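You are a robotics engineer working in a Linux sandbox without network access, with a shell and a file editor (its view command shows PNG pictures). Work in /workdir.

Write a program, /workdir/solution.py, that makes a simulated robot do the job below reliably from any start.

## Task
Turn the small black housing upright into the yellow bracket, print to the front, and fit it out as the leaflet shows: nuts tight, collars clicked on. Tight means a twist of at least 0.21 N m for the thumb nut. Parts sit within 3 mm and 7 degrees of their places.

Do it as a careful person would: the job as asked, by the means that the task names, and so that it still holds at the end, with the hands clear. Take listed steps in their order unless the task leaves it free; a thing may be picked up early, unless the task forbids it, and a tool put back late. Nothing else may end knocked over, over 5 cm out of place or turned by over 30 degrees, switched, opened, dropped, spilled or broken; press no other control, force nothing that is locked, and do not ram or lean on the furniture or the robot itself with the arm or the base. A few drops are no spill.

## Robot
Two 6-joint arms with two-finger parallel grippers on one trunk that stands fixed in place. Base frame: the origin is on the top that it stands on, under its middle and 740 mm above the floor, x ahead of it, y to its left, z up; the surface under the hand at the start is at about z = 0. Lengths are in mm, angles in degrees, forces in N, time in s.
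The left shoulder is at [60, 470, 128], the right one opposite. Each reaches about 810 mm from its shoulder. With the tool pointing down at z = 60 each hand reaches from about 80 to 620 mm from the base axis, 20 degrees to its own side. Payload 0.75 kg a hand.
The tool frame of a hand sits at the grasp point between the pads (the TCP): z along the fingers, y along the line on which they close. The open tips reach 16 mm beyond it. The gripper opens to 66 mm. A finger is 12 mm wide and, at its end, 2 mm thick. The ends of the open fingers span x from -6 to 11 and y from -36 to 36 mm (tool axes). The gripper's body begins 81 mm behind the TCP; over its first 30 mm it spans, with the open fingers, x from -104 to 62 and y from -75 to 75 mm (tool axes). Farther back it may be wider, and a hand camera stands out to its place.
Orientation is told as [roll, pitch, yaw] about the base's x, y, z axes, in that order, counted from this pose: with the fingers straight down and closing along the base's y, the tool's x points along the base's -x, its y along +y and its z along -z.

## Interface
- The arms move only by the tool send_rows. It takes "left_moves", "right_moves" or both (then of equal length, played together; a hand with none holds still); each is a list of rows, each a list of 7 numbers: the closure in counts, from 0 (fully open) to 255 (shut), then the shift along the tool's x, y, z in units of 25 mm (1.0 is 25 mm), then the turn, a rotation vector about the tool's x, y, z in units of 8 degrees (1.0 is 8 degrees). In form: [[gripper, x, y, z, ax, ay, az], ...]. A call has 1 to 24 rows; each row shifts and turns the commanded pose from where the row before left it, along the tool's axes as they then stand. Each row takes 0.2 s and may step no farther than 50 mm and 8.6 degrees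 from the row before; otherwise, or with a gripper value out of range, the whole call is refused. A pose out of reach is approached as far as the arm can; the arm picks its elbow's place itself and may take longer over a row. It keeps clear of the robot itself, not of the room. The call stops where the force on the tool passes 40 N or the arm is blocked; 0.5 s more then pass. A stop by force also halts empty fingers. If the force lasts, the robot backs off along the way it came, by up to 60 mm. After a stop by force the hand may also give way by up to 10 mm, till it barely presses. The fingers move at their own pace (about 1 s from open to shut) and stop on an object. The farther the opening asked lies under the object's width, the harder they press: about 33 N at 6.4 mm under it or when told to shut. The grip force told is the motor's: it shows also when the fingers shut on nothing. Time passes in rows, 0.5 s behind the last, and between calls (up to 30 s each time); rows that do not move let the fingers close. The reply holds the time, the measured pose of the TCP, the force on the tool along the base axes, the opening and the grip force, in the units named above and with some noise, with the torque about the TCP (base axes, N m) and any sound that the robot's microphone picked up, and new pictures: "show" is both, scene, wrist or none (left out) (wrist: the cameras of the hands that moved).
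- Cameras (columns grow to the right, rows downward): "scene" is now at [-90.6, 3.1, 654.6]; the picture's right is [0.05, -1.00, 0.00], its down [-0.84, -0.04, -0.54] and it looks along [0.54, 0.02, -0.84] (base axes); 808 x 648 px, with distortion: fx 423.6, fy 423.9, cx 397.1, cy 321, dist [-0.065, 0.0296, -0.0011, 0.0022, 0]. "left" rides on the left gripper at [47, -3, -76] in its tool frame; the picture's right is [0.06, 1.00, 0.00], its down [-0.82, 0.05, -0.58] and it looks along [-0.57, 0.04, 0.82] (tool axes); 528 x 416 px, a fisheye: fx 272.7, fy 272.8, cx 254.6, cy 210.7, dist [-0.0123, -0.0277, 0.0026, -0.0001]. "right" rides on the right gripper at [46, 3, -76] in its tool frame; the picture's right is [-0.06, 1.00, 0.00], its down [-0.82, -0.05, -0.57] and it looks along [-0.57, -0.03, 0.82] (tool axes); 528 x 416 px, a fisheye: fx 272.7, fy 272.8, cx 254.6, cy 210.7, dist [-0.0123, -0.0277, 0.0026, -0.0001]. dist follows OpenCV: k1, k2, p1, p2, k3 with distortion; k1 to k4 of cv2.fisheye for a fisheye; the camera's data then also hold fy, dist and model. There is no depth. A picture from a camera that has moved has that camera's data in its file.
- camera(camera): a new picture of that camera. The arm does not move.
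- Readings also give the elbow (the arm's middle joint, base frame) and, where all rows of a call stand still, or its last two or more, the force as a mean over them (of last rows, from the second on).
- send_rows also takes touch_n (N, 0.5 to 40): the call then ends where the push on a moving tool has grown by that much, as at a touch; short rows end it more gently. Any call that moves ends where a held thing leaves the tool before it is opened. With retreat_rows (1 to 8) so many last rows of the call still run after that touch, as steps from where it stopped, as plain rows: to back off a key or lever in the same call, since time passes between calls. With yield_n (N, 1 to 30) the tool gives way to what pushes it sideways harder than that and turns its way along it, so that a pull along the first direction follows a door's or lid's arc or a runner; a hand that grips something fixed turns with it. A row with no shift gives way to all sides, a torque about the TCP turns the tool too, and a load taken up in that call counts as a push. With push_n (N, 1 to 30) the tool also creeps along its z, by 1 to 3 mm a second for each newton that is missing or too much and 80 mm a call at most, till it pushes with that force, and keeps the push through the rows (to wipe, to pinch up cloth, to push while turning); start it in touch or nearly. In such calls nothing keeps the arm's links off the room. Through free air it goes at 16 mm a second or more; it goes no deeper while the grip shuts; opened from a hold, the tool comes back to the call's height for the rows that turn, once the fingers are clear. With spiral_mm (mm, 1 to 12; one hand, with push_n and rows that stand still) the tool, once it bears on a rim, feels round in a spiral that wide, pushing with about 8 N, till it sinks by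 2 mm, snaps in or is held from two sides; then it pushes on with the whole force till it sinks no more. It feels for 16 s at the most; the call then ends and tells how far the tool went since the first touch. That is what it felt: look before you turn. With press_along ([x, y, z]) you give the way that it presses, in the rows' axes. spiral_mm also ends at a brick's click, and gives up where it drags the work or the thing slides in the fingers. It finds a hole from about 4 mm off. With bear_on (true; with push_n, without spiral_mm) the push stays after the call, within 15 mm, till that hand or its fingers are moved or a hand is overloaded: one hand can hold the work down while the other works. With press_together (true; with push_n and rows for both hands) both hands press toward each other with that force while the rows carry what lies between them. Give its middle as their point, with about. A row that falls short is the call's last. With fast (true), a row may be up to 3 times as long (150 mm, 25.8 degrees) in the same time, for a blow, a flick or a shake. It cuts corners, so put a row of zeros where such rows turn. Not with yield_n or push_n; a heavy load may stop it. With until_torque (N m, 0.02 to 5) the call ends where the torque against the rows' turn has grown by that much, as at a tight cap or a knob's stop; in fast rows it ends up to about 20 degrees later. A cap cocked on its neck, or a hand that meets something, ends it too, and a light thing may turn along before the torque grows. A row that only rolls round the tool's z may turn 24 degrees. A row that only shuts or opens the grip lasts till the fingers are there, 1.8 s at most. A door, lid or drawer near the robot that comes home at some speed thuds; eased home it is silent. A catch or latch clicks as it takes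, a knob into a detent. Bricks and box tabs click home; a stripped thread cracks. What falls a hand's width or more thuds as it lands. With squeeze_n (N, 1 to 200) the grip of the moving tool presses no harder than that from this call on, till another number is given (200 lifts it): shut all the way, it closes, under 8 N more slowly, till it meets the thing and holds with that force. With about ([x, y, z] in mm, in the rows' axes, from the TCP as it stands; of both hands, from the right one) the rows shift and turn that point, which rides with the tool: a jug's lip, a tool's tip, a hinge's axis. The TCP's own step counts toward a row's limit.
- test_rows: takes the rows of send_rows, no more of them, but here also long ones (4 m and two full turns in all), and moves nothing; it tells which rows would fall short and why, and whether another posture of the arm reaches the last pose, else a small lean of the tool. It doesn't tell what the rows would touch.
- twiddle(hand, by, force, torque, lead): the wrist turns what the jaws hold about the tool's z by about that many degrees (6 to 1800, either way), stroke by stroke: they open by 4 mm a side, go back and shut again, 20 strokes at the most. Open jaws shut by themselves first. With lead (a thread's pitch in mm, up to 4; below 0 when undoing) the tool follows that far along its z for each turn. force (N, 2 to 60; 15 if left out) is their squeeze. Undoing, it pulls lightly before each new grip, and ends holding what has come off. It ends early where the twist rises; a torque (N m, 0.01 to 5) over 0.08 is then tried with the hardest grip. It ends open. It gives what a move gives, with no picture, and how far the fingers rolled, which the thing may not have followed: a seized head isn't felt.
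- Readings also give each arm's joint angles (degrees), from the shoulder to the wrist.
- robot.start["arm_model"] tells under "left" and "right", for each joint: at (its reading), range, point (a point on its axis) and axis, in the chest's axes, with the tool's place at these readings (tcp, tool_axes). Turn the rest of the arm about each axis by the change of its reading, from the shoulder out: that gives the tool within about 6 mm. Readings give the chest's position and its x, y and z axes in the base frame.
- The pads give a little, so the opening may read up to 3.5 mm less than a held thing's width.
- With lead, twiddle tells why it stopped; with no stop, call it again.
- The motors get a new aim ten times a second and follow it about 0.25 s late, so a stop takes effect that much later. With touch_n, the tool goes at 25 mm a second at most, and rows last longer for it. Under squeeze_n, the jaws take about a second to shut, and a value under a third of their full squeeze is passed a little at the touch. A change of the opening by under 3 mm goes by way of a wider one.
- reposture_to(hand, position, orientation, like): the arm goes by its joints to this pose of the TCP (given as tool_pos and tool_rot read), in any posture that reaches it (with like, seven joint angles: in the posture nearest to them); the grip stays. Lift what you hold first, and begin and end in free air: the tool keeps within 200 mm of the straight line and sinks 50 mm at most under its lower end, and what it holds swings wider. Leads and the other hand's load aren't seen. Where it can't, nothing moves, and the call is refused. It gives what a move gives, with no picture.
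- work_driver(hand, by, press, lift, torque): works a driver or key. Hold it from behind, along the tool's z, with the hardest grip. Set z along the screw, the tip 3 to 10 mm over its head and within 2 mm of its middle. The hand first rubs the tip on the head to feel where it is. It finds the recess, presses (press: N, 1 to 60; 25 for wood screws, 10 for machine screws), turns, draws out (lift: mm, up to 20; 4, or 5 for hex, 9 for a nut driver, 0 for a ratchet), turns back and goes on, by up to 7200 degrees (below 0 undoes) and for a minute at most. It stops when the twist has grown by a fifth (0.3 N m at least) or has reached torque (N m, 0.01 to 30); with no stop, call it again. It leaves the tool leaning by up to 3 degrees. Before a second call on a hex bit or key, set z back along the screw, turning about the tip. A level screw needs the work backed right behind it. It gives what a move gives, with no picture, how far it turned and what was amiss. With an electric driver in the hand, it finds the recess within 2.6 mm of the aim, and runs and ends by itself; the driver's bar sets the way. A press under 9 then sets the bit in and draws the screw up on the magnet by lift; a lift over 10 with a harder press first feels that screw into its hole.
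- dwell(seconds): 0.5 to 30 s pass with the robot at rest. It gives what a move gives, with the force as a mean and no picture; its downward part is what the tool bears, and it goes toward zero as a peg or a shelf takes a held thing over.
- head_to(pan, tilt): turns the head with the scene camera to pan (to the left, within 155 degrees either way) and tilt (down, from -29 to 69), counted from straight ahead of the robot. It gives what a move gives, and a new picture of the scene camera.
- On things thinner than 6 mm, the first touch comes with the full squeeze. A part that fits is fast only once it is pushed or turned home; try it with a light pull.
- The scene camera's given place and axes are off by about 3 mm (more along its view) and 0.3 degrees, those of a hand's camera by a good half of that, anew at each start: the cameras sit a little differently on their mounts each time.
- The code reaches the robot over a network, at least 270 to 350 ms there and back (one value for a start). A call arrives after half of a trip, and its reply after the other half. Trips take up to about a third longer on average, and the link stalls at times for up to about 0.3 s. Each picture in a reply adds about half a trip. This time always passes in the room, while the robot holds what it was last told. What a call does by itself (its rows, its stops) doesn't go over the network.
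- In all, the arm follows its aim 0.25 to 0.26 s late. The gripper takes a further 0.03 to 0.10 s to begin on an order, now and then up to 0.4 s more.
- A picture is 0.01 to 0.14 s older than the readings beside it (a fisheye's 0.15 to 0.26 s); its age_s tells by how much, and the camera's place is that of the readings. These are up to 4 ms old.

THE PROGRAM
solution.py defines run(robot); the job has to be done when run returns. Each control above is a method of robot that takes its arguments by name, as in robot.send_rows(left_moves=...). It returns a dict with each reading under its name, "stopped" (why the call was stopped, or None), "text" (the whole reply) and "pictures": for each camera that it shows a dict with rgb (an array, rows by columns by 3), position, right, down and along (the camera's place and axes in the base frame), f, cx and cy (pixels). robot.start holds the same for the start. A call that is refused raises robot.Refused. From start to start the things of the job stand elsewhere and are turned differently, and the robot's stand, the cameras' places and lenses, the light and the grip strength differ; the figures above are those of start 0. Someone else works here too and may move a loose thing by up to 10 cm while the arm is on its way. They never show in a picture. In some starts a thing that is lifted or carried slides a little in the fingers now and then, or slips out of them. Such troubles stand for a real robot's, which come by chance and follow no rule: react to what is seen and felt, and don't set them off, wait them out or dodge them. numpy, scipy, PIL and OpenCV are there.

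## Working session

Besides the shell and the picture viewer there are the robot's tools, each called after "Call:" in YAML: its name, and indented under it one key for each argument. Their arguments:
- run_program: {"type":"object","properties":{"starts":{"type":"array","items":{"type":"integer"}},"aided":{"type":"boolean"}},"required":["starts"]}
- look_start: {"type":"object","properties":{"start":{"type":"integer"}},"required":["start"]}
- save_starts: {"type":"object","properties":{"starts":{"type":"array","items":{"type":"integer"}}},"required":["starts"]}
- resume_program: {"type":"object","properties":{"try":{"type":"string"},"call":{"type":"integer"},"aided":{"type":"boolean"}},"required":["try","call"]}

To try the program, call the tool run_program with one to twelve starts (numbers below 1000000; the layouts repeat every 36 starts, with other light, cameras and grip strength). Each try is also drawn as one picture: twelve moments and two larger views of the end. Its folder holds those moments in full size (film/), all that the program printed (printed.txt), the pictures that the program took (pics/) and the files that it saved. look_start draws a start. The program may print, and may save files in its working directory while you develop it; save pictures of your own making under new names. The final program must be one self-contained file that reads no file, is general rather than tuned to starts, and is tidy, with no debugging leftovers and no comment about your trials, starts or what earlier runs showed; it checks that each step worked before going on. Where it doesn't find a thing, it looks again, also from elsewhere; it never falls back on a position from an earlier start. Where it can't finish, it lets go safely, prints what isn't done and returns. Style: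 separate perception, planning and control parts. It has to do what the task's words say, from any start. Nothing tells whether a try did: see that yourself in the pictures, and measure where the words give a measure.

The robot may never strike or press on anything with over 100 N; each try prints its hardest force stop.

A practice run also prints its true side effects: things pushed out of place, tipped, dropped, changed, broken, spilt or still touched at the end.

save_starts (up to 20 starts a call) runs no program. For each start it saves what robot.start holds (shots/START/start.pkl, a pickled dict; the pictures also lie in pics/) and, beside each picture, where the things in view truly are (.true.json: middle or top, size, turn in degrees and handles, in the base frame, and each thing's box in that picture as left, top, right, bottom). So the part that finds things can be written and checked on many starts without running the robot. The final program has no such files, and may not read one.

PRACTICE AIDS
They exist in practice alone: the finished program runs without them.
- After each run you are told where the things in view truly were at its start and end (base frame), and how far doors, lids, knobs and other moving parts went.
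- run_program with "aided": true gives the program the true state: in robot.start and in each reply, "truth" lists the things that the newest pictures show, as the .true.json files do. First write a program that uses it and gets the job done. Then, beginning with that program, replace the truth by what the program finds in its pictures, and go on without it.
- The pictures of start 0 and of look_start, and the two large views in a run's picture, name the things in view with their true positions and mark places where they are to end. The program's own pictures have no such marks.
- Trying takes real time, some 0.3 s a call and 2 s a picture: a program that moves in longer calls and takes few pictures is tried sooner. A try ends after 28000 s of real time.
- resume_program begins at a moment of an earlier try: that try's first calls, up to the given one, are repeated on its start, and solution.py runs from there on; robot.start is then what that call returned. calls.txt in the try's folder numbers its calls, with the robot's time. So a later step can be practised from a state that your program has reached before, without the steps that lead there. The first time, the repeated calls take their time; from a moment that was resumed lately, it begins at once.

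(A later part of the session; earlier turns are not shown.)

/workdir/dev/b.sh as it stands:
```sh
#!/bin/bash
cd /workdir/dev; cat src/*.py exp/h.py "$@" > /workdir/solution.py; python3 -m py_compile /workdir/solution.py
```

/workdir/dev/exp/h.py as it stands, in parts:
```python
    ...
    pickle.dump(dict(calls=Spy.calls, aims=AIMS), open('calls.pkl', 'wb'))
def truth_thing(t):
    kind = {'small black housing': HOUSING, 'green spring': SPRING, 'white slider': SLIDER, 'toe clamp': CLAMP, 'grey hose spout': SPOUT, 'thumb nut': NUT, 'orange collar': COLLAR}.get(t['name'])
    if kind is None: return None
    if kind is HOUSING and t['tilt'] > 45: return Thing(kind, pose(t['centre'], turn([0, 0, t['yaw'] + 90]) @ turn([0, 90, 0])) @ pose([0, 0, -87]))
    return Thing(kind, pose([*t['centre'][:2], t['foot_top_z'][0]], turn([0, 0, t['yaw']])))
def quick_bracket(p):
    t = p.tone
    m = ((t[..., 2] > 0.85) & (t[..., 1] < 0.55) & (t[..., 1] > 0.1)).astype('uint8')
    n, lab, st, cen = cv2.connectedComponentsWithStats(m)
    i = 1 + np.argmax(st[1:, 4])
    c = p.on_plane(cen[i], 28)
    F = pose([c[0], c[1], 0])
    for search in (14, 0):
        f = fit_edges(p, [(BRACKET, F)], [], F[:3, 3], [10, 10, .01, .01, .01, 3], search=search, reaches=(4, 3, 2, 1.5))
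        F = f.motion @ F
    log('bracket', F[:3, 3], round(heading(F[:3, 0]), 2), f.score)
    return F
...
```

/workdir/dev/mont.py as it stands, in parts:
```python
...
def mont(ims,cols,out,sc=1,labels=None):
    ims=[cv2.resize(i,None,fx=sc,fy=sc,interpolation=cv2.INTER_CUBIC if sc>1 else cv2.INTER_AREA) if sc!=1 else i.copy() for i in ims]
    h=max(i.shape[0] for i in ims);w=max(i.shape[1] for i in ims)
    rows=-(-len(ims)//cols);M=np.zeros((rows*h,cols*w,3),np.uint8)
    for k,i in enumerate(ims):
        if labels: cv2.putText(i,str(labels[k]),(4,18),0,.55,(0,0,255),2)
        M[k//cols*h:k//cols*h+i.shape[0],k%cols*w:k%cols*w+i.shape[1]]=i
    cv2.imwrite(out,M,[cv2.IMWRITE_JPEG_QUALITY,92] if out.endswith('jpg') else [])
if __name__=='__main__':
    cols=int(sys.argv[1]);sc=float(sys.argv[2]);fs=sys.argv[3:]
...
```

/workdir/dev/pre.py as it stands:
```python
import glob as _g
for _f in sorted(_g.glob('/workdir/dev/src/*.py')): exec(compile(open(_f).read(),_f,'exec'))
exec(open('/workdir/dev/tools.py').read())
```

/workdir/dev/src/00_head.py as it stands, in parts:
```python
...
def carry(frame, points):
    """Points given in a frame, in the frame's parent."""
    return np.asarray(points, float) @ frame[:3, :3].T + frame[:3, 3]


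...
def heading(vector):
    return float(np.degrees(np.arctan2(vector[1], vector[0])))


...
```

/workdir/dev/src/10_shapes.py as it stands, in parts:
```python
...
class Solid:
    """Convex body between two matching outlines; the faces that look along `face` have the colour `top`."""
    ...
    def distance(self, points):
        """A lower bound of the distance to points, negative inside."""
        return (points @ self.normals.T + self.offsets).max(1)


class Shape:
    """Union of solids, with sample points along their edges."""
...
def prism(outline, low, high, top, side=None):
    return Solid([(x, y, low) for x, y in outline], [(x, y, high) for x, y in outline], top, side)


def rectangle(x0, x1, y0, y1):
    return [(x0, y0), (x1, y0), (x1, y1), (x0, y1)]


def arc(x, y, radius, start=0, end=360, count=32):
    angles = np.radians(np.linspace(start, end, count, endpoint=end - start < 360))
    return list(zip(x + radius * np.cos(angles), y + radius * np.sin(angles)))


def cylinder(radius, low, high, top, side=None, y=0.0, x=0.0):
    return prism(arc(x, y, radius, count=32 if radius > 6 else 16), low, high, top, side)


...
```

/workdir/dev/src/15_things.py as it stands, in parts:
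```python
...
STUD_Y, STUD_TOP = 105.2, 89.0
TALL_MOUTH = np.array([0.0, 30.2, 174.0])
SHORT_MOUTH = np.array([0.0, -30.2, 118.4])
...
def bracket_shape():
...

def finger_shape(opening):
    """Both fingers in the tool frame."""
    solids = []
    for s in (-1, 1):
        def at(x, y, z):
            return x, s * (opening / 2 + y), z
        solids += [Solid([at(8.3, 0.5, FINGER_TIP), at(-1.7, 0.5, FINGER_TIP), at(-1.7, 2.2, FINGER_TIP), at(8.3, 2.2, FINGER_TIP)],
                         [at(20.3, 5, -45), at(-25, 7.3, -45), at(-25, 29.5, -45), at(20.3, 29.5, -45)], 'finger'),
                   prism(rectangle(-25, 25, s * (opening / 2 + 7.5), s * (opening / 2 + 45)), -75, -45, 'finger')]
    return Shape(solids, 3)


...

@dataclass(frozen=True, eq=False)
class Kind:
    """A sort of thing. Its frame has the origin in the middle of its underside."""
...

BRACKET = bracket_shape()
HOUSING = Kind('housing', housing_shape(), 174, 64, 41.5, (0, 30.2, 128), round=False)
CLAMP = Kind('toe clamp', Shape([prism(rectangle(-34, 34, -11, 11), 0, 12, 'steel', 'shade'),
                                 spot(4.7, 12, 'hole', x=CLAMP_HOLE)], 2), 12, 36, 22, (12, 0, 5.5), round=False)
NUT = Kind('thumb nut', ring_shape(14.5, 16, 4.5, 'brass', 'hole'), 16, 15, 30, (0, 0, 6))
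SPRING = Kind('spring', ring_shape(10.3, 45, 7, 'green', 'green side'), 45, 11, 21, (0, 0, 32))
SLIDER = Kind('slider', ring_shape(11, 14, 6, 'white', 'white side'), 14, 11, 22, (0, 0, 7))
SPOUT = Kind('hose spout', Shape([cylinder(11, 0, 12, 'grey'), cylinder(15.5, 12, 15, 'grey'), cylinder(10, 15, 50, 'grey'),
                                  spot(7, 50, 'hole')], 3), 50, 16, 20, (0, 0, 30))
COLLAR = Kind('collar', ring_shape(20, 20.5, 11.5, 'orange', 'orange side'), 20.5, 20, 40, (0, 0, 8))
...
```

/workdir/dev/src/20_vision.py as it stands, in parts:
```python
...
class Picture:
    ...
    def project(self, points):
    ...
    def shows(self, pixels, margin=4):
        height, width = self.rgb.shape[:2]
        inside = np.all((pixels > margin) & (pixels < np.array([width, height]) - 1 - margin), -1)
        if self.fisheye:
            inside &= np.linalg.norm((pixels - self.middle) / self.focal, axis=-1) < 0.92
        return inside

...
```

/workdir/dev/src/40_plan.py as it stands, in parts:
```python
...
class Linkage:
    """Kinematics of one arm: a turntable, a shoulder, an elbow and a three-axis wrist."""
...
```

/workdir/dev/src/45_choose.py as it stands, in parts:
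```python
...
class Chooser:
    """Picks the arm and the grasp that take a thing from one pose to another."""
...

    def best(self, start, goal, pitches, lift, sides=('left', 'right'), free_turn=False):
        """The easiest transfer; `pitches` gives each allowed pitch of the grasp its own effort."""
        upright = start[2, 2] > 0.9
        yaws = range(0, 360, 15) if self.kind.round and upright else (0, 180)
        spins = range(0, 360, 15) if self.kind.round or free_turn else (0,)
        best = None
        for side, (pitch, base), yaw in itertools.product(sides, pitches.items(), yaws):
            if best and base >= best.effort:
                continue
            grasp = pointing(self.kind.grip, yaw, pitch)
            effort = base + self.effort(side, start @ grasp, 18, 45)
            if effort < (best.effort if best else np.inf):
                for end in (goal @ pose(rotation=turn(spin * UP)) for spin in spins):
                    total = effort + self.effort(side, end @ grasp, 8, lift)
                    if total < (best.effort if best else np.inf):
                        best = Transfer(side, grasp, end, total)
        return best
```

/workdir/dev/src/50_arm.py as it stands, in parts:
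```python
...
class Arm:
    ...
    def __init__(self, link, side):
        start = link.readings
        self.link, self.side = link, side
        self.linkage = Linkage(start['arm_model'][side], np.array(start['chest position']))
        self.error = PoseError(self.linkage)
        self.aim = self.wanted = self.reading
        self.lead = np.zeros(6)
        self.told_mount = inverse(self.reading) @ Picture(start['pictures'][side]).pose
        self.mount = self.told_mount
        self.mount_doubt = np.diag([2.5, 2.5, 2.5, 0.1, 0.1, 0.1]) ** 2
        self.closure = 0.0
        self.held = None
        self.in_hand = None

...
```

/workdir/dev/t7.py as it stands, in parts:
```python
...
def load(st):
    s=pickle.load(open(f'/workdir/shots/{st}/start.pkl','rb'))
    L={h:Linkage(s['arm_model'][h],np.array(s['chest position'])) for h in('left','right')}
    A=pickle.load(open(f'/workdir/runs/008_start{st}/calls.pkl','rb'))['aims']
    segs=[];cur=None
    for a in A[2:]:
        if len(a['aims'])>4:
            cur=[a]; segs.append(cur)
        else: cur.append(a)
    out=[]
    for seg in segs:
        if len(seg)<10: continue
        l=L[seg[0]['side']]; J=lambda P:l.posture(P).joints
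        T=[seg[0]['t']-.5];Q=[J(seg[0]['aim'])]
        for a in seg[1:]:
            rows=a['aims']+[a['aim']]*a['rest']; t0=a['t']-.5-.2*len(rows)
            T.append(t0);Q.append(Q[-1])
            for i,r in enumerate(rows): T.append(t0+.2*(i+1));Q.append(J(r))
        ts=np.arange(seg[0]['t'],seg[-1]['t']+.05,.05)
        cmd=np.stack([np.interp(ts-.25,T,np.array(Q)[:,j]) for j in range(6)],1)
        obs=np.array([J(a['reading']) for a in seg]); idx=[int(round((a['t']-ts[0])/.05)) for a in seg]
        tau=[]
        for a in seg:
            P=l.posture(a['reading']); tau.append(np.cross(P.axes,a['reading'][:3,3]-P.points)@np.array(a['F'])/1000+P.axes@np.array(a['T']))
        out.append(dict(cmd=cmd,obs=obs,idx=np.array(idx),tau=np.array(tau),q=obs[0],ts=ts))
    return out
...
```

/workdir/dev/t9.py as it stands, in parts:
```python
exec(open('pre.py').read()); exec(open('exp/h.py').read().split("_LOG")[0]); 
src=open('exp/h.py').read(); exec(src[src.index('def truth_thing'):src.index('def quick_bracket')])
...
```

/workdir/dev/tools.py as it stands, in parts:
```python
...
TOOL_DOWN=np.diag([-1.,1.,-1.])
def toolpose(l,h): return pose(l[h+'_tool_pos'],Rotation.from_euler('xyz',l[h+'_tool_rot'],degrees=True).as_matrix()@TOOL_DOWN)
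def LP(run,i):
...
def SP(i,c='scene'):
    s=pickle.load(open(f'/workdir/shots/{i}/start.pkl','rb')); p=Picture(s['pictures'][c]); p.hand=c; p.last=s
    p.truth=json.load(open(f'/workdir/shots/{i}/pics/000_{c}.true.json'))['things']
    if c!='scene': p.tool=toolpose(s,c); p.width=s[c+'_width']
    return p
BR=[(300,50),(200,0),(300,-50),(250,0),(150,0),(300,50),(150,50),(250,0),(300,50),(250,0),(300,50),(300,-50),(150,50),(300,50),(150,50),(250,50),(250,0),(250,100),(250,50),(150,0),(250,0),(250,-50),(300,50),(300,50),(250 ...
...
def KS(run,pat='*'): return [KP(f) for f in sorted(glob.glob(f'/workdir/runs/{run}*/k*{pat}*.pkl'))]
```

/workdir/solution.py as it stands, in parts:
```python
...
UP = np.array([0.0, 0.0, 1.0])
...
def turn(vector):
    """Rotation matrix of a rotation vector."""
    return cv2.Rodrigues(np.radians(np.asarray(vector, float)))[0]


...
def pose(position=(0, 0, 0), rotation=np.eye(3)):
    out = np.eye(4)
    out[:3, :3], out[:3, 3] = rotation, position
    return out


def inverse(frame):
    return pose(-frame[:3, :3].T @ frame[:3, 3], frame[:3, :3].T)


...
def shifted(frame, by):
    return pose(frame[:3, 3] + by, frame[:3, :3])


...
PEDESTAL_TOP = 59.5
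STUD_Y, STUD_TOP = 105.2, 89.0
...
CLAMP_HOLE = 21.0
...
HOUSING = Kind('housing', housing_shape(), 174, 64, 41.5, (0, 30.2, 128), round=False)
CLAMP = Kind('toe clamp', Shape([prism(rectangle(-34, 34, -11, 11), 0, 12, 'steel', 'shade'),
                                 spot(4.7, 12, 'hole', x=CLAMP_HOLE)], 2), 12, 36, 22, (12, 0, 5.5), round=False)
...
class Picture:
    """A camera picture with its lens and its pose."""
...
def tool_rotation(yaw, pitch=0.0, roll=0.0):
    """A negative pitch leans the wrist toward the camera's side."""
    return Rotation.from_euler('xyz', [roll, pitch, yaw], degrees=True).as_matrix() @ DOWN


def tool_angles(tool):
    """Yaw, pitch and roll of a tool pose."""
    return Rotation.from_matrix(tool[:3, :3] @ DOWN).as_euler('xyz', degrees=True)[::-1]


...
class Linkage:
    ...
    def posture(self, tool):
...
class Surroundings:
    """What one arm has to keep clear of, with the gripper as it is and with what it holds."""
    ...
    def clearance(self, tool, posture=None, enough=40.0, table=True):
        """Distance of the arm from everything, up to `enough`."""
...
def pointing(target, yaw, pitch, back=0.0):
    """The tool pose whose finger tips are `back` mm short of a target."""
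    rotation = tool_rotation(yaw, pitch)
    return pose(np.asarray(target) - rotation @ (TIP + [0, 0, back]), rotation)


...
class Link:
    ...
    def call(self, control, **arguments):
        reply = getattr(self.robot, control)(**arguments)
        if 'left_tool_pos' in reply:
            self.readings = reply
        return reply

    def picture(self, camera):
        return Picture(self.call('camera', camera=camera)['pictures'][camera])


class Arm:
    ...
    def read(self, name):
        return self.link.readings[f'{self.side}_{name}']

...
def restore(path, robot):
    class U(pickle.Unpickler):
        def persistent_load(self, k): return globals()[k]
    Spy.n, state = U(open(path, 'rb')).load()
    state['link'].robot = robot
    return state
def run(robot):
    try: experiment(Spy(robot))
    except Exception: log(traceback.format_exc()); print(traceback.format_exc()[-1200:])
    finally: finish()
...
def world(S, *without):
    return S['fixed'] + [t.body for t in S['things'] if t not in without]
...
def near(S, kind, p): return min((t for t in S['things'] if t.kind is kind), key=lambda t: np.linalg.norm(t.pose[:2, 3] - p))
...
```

```bash
cd /workdir/dev; cat > off.py <<'E'
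# offline: load solution.py's namespace, with a kinematic fake robot
import os,sys; os.makedirs('/tmp/off',exist_ok=True); os.chdir('/tmp/off'); open('log.txt','w')
exec(compile(open('/workdir/solution.py').read(),'/workdir/solution.py','exec'))
class Fake:
    Refused=ValueError
    def __init__(s,start,readings=None):
        s.start=start; s.r={k:v for k,v in (readings or start).items() if k!='pictures'}
        s.P={h:pose(s.r[h+'_tool_pos'],tool_rotation(*s.r[h+'_tool_rot'][::-1])) for h in('left','right')}
        s.M={h:inverse(pose(start[h+'_tool_pos'],tool_rotation(*start[h+'_tool_rot'][::-1])))@Picture(start['pictures'][h]).pose for h in s.P}
    def reply(s):
        for h,P in s.P.items(): s.r[h+'_tool_pos']=list(P[:3,3]); s.r[h+'_tool_rot']=list(tool_angles(P)[::-1])
        return dict(s.r,text='',stopped=None,pictures={},truth=[])
    def send_rows(s,**k):
        for h in s.P:
            for r in k.get(h+'_moves',[]):
                assert 0<=r[0]<=255 and np.linalg.norm(r[1:4])<=2 and (np.linalg.norm(r[4:])<=8.6/8 or not any(r[1:6]) and abs(r[6])<=3),r
                s.P[h]=s.P[h]@pose(np.array(r[1:4])*25,turn(np.array(r[4:])*8)); s.r[h+'_width']=max(22,66*(1-r[0]/255))
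        return s.reply()
    def twiddle(s,**k): return s.reply()
    def dwell(s,**k): return s.reply()
    def camera(s,camera):
        p=dict(s.start['pictures'][camera])
        if camera!='scene':
            C=s.P[camera]@s.M[camera]; p.update(position=C[:3,3],right=C[:3,0],down=C[:3,1],along=C[:3,2],rgb=p['rgb']*0+128)
        return dict(text='',stopped=None,pictures={camera:p},truth=[])
def dry(st,cp=None):
    start=pickle.load(open(f'/workdir/shots/{st}/start.pkl','rb'))
    run(Fake(start,restore(cp,None)['link'].readings if cp else None))
E
python3 - <<'E'
exec(open('/workdir/dev/off.py').read())
S=restore('/workdir/runs/009_start0/cp_housing.pkl',None)
S['B'] = shifted(S['B'], -1.5 * UP); B = S['B']
H = near(S, HOUSING, [0, 0]); H.pose = shifted(B, 12 * UP)
T=near(S,CLAMP,[397,63]); goal = B @ pose([0, (STUD_Y - CLAMP_HOLE), PEDESTAL_TOP], turn([0, 0, 90]))
for side in ('left','right'):
  L=S['arms'][side].linkage
  for yaw in (0,180):
    for pitch in (0,15,-15,25,-25,35,-35):
        g=pointing(CLAMP.grip,yaw,pitch)
        print(side,yaw,pitch,[ (round(Surroundings(L,world(S,T),22+e).clearance(P@g,table=False),1), round(L.posture(P@g).slack)) for P,e in((T.pose,18),(goal,8))])
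E
```

```text
left 0 0 [(np.float64(-8.8), 15), (np.float64(-16.3), 32)]
left 0 15 [(np.float64(-18.3), 22), (np.float64(3.6), 42)]
left 0 -15 [(np.float64(1.0), 13), (np.float64(-36.4), 26)]
left 0 25 [(np.float64(-16.2), 25), (np.float64(2.7), 34)]
left 0 -25 [(np.float64(-16.9), -4), (np.float64(-32.0), 24)]
left 0 35 [(np.float64(-11.4), 14), (np.float64(1.9), 30)]
left 0 -35 [(np.float64(-19.9), -33), (np.float64(-37.6), 23)]
left 180 0 [(np.float64(-6.8), 30), (np.float64(-18.3), 55)]
left 180 15 [(np.float64(3.0), 17), (np.float64(-21.7), 44)]
left 180 -15 [(np.float64(-16.3), 40), (np.float64(-7.1), 43)]
left 180 25 [(np.float64(-21.6), -8), (np.float64(-32.8), 34)]
left 180 -25 [(np.float64(-14.3), 26), (np.float64(2.7), 35)]
left 180 35 [(np.float64(-19.3), -37), (np.float64(-34.4), 23)]
left 180 -35 [(np.float64(-16.1), 15), (np.float64(1.9), 30)]
right 0 0 [(np.float64(-8.8), -45), (np.float64(-16.3), -80)]
right 0 15 [(np.float64(-18.3), -80), (np.float64(3.6), -129)]
right 0 -15 [(np.float64(1.0), -11), (np.float64(-36.4), -28)]
right 0 25 [(np.float64(-29.4), -102), (np.float64(2.7), -160)]
right 0 -25 [(np.float64(7.5), 10), (np.float64(-32.0), 6)]
right 0 35 [(np.float64(-33.7), -124), (np.float64(1.9), -187)]
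right 0 -35 [(np.float64(13.0), 16), (np.float64(-37.6), 24)]
right 180 0 [(np.float64(-6.8), -41), (np.float64(-18.3), -75)]
right 180 15 [(np.float64(3.0), -7), (np.float64(-21.7), -23)]
right 180 -15 [(np.float64(-16.3), -76), (np.float64(-7.1), -124)]
right 180 25 [(np.float64(9.3), 12), (np.float64(-32.8), 12)]
right 180 -25 [(np.float64(-27.2), -99), (np.float64(2.7), -155)]
right 180 35 [(np.float64(13.9), 16), (np.float64(-34.4), 25)]
right 180 -35 [(np.float64(-36.4), -120), (np.float64(1.9), -183)]
```

```bash
cd /workdir/dev; cat > t10.py <<'E'
exec(open('pre.py').read())
V=[p for p in KS('009_start0') if 'cal' in p.name]
for r in ('006_start3','006_start28','006_start34'):
    for f in sorted(glob.glob(f'/workdir/runs/{r}/p*cal.pkl')):
        d=pickle.load(open(f,'rb')); h=list(d['pictures'])[0]; p=Picture(d['pictures'][h]); p.name=f[-22:]; V.append(p)
def sc(p):
    px=p.project(np.array([[0,0,30.],[-20,0,250]])); return p.shows(px,10).sum()*1000-np.linalg.norm(p.pose[:3,3]-[0,0,100])
V.sort(key=sc,reverse=True)
ims=[]
def wire(p,im,pts,c,s): cv2.polylines(im,[np.round((p.project(np.array(pts))+.5)*s).astype('int32')],False,c,1,cv2.LINE_AA)
for p in V[:4]+[SP(0),SP(21)]:
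    s=1.5 if p.fisheye else 1; im=cv2.resize((255*(p.rgb[:,:,::-1]/255.)**.7).astype('uint8'),None,fx=s,fy=s)
    for z,r in((0,50),(50,50),(100,30),(200,30),(300,30),(400,30),(500,30)): wire(p,im,[(x,y,z) for x,y in arc(0,0,r,0,359.9)],(0,0,255),s)
    for sg in(-1,1):
        wire(p,im,[(60+x,sg*470+y,0) for x,y in rectangle(-100,100,-100,100)+[(-100,-100)]],(0,0,255),s)
        for z in(20,80): wire(p,im,[(x,y,z) for x,y in arc(60,sg*470,70,0,359.9)],(0,255,0),s)
    ims.append(im)
mont(ims,2,'v.jpg')
E
python3 t10.py
```

```text
(no output)
```

View /workdir/dev/v.jpg

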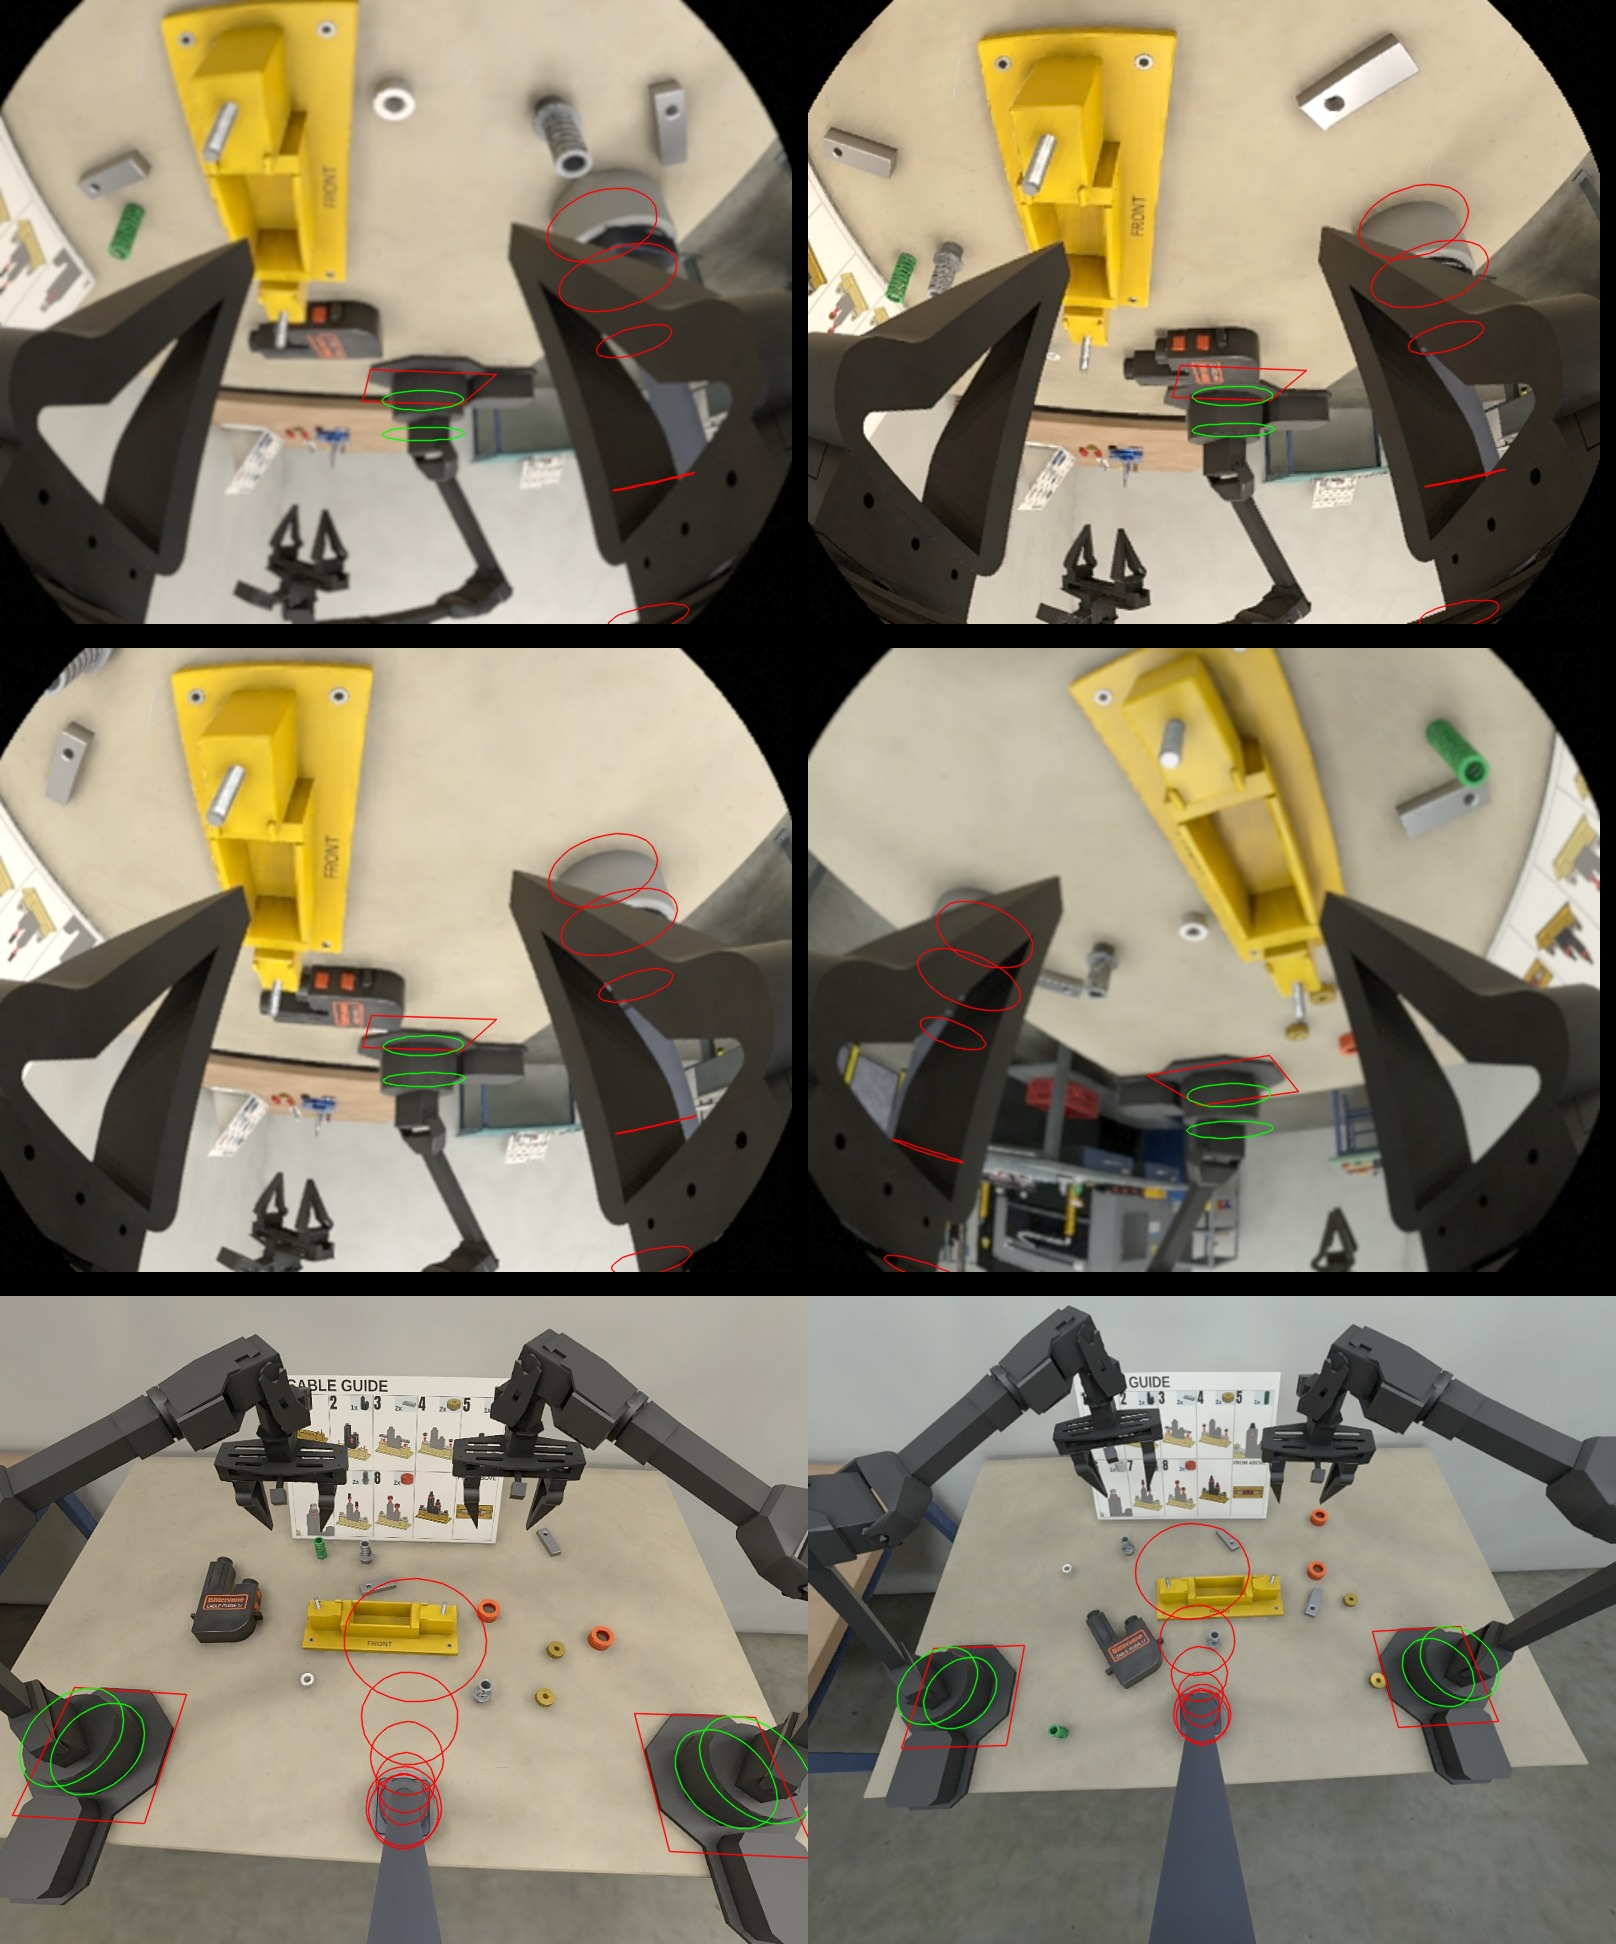

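```bash
cd /workdir/dev; python3 - <<'E'
s=open('src/15_things.py').read()
s=s.replace('''def finger_shape(''','''def robot_shape(shoulders):
    """The post of the scene camera and the feet of the arms."""
    solids = [cylinder(50, 0, 45, 'grey'), cylinder(42, 45, 85, 'grey'),
              Solid([(x, y, 85) for x, y in arc(-4, 0, 25, count=12)], [(x, y, 600) for x, y in arc(-131, 0, 25, count=12)], 'grey')]
    for x, y, _ in shoulders:
        plate = [(x + a * s, y + b * t) for a, b in ((102, 26), (26, 102)) for s in (-1, 1) for t in (-1, 1)]
        plate.sort(key=lambda corner: heading(np.subtract(corner, (x, y))))
        solids += [prism(plate, 0, 20, 'black'), cylinder(70, 20, 80, 'black', y=y, x=x), cylinder(58, 80, 160, 'black', y=y, x=x),
                   prism(rectangle(x - 240, x - 50, y - 48, y + 48), 0, 80, 'black')]
    return Shape(solids, 50)


def finger_shape(''')
s=s.replace("BRACKET = bracket_shape()\n","""BRACKET = bracket_shape()
# The leaflet stands like a tent. Its frame: origin under the middle of its lower front edge, print toward -x.
LEAFLET = Shape([Solid([(x, y, 0) for x, y in rectangle(0, 193, -210, 210)],
                       [(x, y, 265) for x, y in rectangle(132, 138, -210, 210)], 'white', 'white')], 10)
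""")
open('src/15_things.py','w').write(s)
E
cat >> src/45_choose.py <<'E'
E
python3 - <<'E'
s=open('/workdir/dev/src/45_choose.py').read().rstrip()+'''

    def spots(self, start, goal, sides):
        """Free places on the table, the handiest first."""
        grid = np.array([(x, y, 12.0) for x in range(30, 500, 20) for y in range(-400, 401, 20)])
        around = self.around[sides[0], 8]
        room = np.min([solid.distance(carry(frame, grid)) for solid, frame, _ in around.solids], 0) - self.kind.radius
        headroom = np.min([solid.distance(carry(frame, grid + 108 * UP)) for solid, frame, _ in around.solids], 0)
        cost = 0.3 * np.maximum(0, 50 - room) + 0.15 * np.maximum(0, 120 - headroom)
        cost += 0.01 * sum(np.linalg.norm(grid - end[:3, 3], axis=1) for end in (start, goal))
        for side, easy in zip(sides, (540, 480)):
            reach = np.linalg.norm(grid[:, :2] - self.around[side, 8].linkage.shoulder[:2], axis=1)
            cost += 0.1 * np.maximum(0, reach - easy) + 0.1 * np.maximum(0, 270 - reach)
        cost[room < 18] = np.inf
        while np.isfinite(cost.min()):
            best = grid[np.argmin(cost)]
            cost[np.linalg.norm(grid - best, axis=1) < 45] = np.inf
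            yield pose(best * [1, 1, 0])

    def easiest_side(self, frame, pitches, lift):
        """The arm that best gets at a thing in this pose, or None."""
        yaws = range(0, 360, 15) if self.kind.round and frame[2, 2] > 0.9 else (0, 180)
        effort, side = min((base + self.effort(side, frame @ pointing(self.kind.grip, yaw, pitch), 18 if lift == 45 else 8, lift), side)
                           for side in ('left', 'right') for pitch, base in pitches.items() for yaw in yaws)
        return side if np.isfinite(effort) else None

    def plan(self, start, goal, pitches, lift):
        """The transfers that lead to the goal: one, or two with a stop on the table. Empty if there are none."""
        upright = start[2, 2] > 0.9
        direct = self.best(start, goal, pitches, lift) if upright else None
        if direct and direct.effort < 28:
            return [direct]
        plans = [[direct]] if direct else []
        first_pitches = ANY_PITCH if upright else TURNING_PITCH
        sides = self.easiest_side(start, first_pitches, 45), self.easiest_side(goal, pitches, lift)
        for spot in itertools.islice(self.spots(start, goal, sides), 12) if all(sides) else ():
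            for stop in [spot @ pose(rotation=turn(yaw * UP)) for yaw in ((0,) if self.kind.round else range(0, 360, 30))]:
                second = self.best(stop, goal, pitches, lift)
                first = second and self.best(start, stop, first_pitches, 30)
                if first:
                    plans.append([first, second])
            if len(plans) > 2:
                break
        return min(plans, key=lambda plan: sum(transfer.effort + 8 for transfer in plan), default=[])


'''
s=s.replace("def best(self, start, goal, pitches, lift, sides=('left', 'right'), free_turn=False):","def best(self, start, goal, pitches, lift):").replace("self.kind.round or free_turn","self.kind.round").replace("itertools.product(sides, pitches","itertools.product(('left', 'right'), pitches")
s=s.replace("@dataclass\nclass Transfer","""# Pitches of a grasp, each with the effort that it costs.
ANY_PITCH = {0: 0, -12: 0.5, 12: 1, -22: 2.5, 22: 3, -32: 5, 32: 6, -42: 10}
TURNING_PITCH = {-48: 0, 48: 2, -40: 2, 40: 4, -55: 4, 55: 4}


@dataclass
class Transfer""")
open('/workdir/dev/src/45_choose.py','w').write(s)
E
cat > t11.py <<'E'
exec(open('pre.py').read())
src=open('exp/h.py').read(); exec(src[src.index('def truth_thing'):src.index('def quick_bracket')])
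def layout(st):
    p=SP(st); s=p.last
    L={h:Linkage(s['arm_model'][h],np.array(s['chest position'])) for h in('left','right')}
    T=[t for t in map(truth_thing,p.truth) if t]; lf=[t for t in p.truth if t['name']=='leaflet'][0]
    B=pose([BR[st][0]+5,BR[st][1],0])
    fixed=[(robot_shape([l.shoulder for l in L.values()]),pose()),(BRACKET,B),(LEAFLET,pose([*lf['centre'][:2],0],turn([0,0,lf['yaw']+90]))@pose([-96.5,0,0]))]
    return L,T,B,fixed
if __name__=='__main__':
  for st in map(int,sys.argv[1:]):
    L,T,B,fixed=layout(st); H=B@pose([0,0,12]); t0=time.time()
    steps=[(HOUSING,H,{-10:0,0:1,-20:2,10:3,-30:5,20:5},55)]+[(CLAMP,B@pose([0,s*(STUD_Y-CLAMP_HOLE),PEDESTAL_TOP],turn([0,0,90*s])),ANY_PITCH,45) for s in(-1,1)]
    steps+=[(NUT,B@pose([0,s*STUD_Y,STUD_TOP]),{0:0},20) for s in(-1,1)]+[(SPRING,H@pose(TALL_MOUTH-[0,0,20]),ANY_PITCH,35),(SLIDER,H@pose(TALL_MOUTH-[0,0,4]),ANY_PITCH,20)]
    steps+=[(SPOUT,H@pose(m-[0,0,12]),ANY_PITCH,28) for m in(SHORT_MOUTH,TALL_MOUTH)]+[(COLLAR,H@pose(m-[0,0,8]),ANY_PITCH,60) for m in(SHORT_MOUTH,TALL_MOUTH)]
    loose=list(T); out=[]
    for kind,goal,pit,lift in steps:
        plans=[]
        for t in [t for t in loose if t.kind is kind]:
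            pl=Chooser(L,fixed+[o.body for o in T if o is not t],kind).plan(t.pose,goal,pit,lift)
            if pl: plans.append((sum(x.effort+8 for x in pl),t,pl))
        if not plans: out.append(kind.name[-6:]+' NONE'+str([t.pose[:2,3].round() for t in loose if t.kind is kind])); continue
        _,t,pl=min(plans,key=lambda x:x[0]); loose.remove(t); t.pose=goal
        out.append(kind.name[-5:]+':'+'>'.join(f"{x.side[0]}{tool_angles(x.grasp)[1]:.0f}/{x.effort:.0f}" for x in pl))
    print(st,BR[st],' '.join(out),round(time.time()-t0),flush=True)
E
(python3 t11.py $(seq 0 2 35) > /tmp/a.txt &  python3 t11.py $(seq 1 2 35) > /tmp/b.txt; wait); sort -n /tmp/a.txt /tmp/b.txt
```

```text
0 (300, 50) using:l-48/11>l-10/6 clamp:r0/12 clamp:r-32/22>l12/15 b nut:r0/4 b nut:r0/5>l0/12 pring:l-12/5 lider:l0/8 spout:r-12/5 spout:l-12/9 ollar:r-12/6 ollar:r-32/14 19
1 (200, 0) using:l-48/9>l-10/7 clamp:r12/13 clamp:r0/6>l12/23 b nut:r0/4 b nut:r0/8>l0/14 pring:l-12/5 lider:l0/8 spout:r0/4 spout:r-12/8 ollar:r-12/6 ollar:r-12/7 17
2 (300, -50) using:l-55/23>r-10/8 clamp:r-22/14 clamp:l-32/24 b nut:r0/4 b nut:r12/8>l0/12 pring:l-22/9 lider:l-12/14 spout:r0/4 spout:r-12/8 ollar:r-12/5 ollar:r-12/6 18
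3 (250, 0) using:l-48/9>l-10/7 clamp:r-12/10 clamp:l-12/19>l12/13 b nut:r0/4 b nut:r0/4>l0/12 pring:l-12/6 lider:r-12/14 spout:r0/4 spout:r-22/12 ollar:r-12/6 ollar:r-22/10 21
4 (150, 0) using:l-48/11>l-10/7 clamp:r-12/8  clamp NONE[array([224.,  16.])] b nut:r0/4 b nut:r12/9>l0/13 pring:l0/5 lider:l0/8 spout:r0/4 spout:r-12/9 ollar:r-12/8 ollar:r-12/9 18
5 (300, 50) using:l-48/11>l-10/6 clamp:r-12/9 clamp:l-22/16>l12/13 b nut:r0/4 b nut:r0/5>l0/12 pring:l0/5 lider:l0/8 spout:r-12/5 spout:l-22/14 ollar:r-12/6 ollar:r-32/14 20
6 (150, 50) using:l-48/11>l-10/7 clamp:r-12/11 clamp:r12/14>l12/17 b nut:r0/4 b nut:r12/11>l0/13 pring:l0/4 lider:l0/8 spout:l0/5 spout:l-12/8 ollar:r-12/7 ollar:r-22/11 20
8 (300, 50) using:l-55/18>l-10/6 clamp:r-12/9 clamp:l0/13>l12/13 b nut:r0/4 b nut:r0/5>l0/12 pring:l12/11 lider:l0/8 spout:l0/6 spout:r-32/16 ollar:r-12/6 ollar:r-32/14 20
10 (300, 50) using:l-55/18>l-10/7 clamp:r-12/9 clamp:r-12/7>l12/15 b nut:r0/4 b nut:r-12/5>l0/12 pring:l0/7 lider:l0/8 spout:r-12/5 spout:r-32/16 ollar:r-12/6 ollar:r-32/13 19
12 (150, 50) using:l-48/9>l-10/7 clamp:l0/8 clamp:r-12/10>l22/17 b nut:r0/4 b nut:r-12/7>l0/13 pring:l0/4 lider:l0/8 spout:r0/4 spout:l0/7 ollar:r-12/6 ollar:r-22/10 19
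14 (150, 50) using:l48/20>l-10/7 clamp:r-12/8 clamp:r-12/9>l22/17 b nut:r0/4 b nut:r-12/7>l0/13 pring:l0/5 lider:l0/8 spout:r0/4 spout:r-22/12 ollar:r-12/6 ollar:r-22/11 21
16 (250, 0) using:l-48/9>l-10/7 clamp:r-12/10 clamp:r22/16>l12/15 b nut:r0/4 b nut:r0/4>l0/13 pring:l-12/6 lider:l0/9 spout:r0/4 spout:r-22/10 ollar:r-12/6 ollar:r-22/11 21
18 (250, 50) using:l-48/9>l-10/7 clamp:r-12/11 clamp:l22/21 b nut:r0/4 b nut:r0/4>l0/12 pring:l0/4 lider:l0/8 spout:l0/4 spout:r-32/16 ollar:r-12/6 ollar:r-32/13 15
20 (250, 0) using:l-48/9>l-10/6 clamp:r0/11 clamp:r-22/12>l12/15 b nut:r0/4 b nut:r0/5>l0/12 pring:l-12/5 lider:l0/9 spout:r0/4 spout:l-12/9 ollar:r-12/6 ollar:r-22/10 22
22 (300, 50) using:l-48/8>l-10/6 clamp:r0/11 clamp:l12/18 b nut:r0/4 b nut:r0/6>l0/12 pring:l-12/5 lider:l0/8 spout:r-12/5 spout:r-32/16 ollar:r-12/6 ollar:r-32/14 16
24 (250, 0) using:l-48/9>l-10/6 clamp:r12/8>r-12/9 clamp:l-32/25 b nut:r0/4 b nut:r0/4>l0/12 pring:l-12/5 lider:l0/9 spout:r-12/5 spout:r-22/10 ollar:r-12/6 ollar:r-22/10 21
26 (150, 0) using:l-48/11>l-10/8 clamp:r-12/10 clamp:l22/20>l22/19 b nut:r0/5 b nut:r12/10>l0/13 pring:r-12/5 lider:l0/8 spout:r0/4 spout:l-12/8 ollar:r-12/6 ollar:r-12/6 22
28 (250, 0) using:l-48/8>l-10/6 clamp:r-12/8 clamp:r-12/9>l12/14 b nut:r0/4 b nut:r0/4>l0/12 pring:l-12/5 lider:l0/10 spout:r0/4 spout:r-12/12 ollar:r-12/6 ollar:r-22/10 20
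30 (300, 50) using:l-48/8>l-10/6 clamp:r0/10 clamp:r0/6>l12/15 b nut:r0/4 b nut:r0/5>l0/12 pring:l0/5 lider:l0/8 spout:r-12/5 spout:r-32/16 ollar:r-12/6 ollar:r-32/14 20
32 (200, 50) using:l-48/11>l-10/7 clamp:r0/14 clamp:r0/5>l12/21 b nut:r0/4 b nut:r0/6>l0/14 pring:l0/5 lider:l0/8 spout:r-12/5 spout:l-12/9 ollar:r-12/5 ollar:r-22/13 20
34 (250, 0) using:l-48/11>l-10/7 clamp:r0/10 clamp:r-12/14>l12/14 b nut:r0/4 b nut:r0/4>l0/12 pring:l-12/6 lider:l0/8 spout:r0/4 spout:l-12/8 ollar:r-12/6 ollar:r-22/10 19Traceback (most recent call last):
  File "/workdir/dev/t11.py", line 12, in <module>
    L,T,B,fixed=layout(st); H=B@pose([0,0,12]); t0=time.time()
                ~~~~~~^^^^
  File "/workdir/dev/t11.py", line 6, in layout
    T=[t for t in map(truth_thing,p.truth) if t]; lf=[t for t in p.truth if t['name']=='leaflet'][0]
                                                     ~~~~~~~~~~~~~~~~~~~~~~~~~~~~~~~~~~~~~~~~~~~~^^^
IndexError: list index out of range
```

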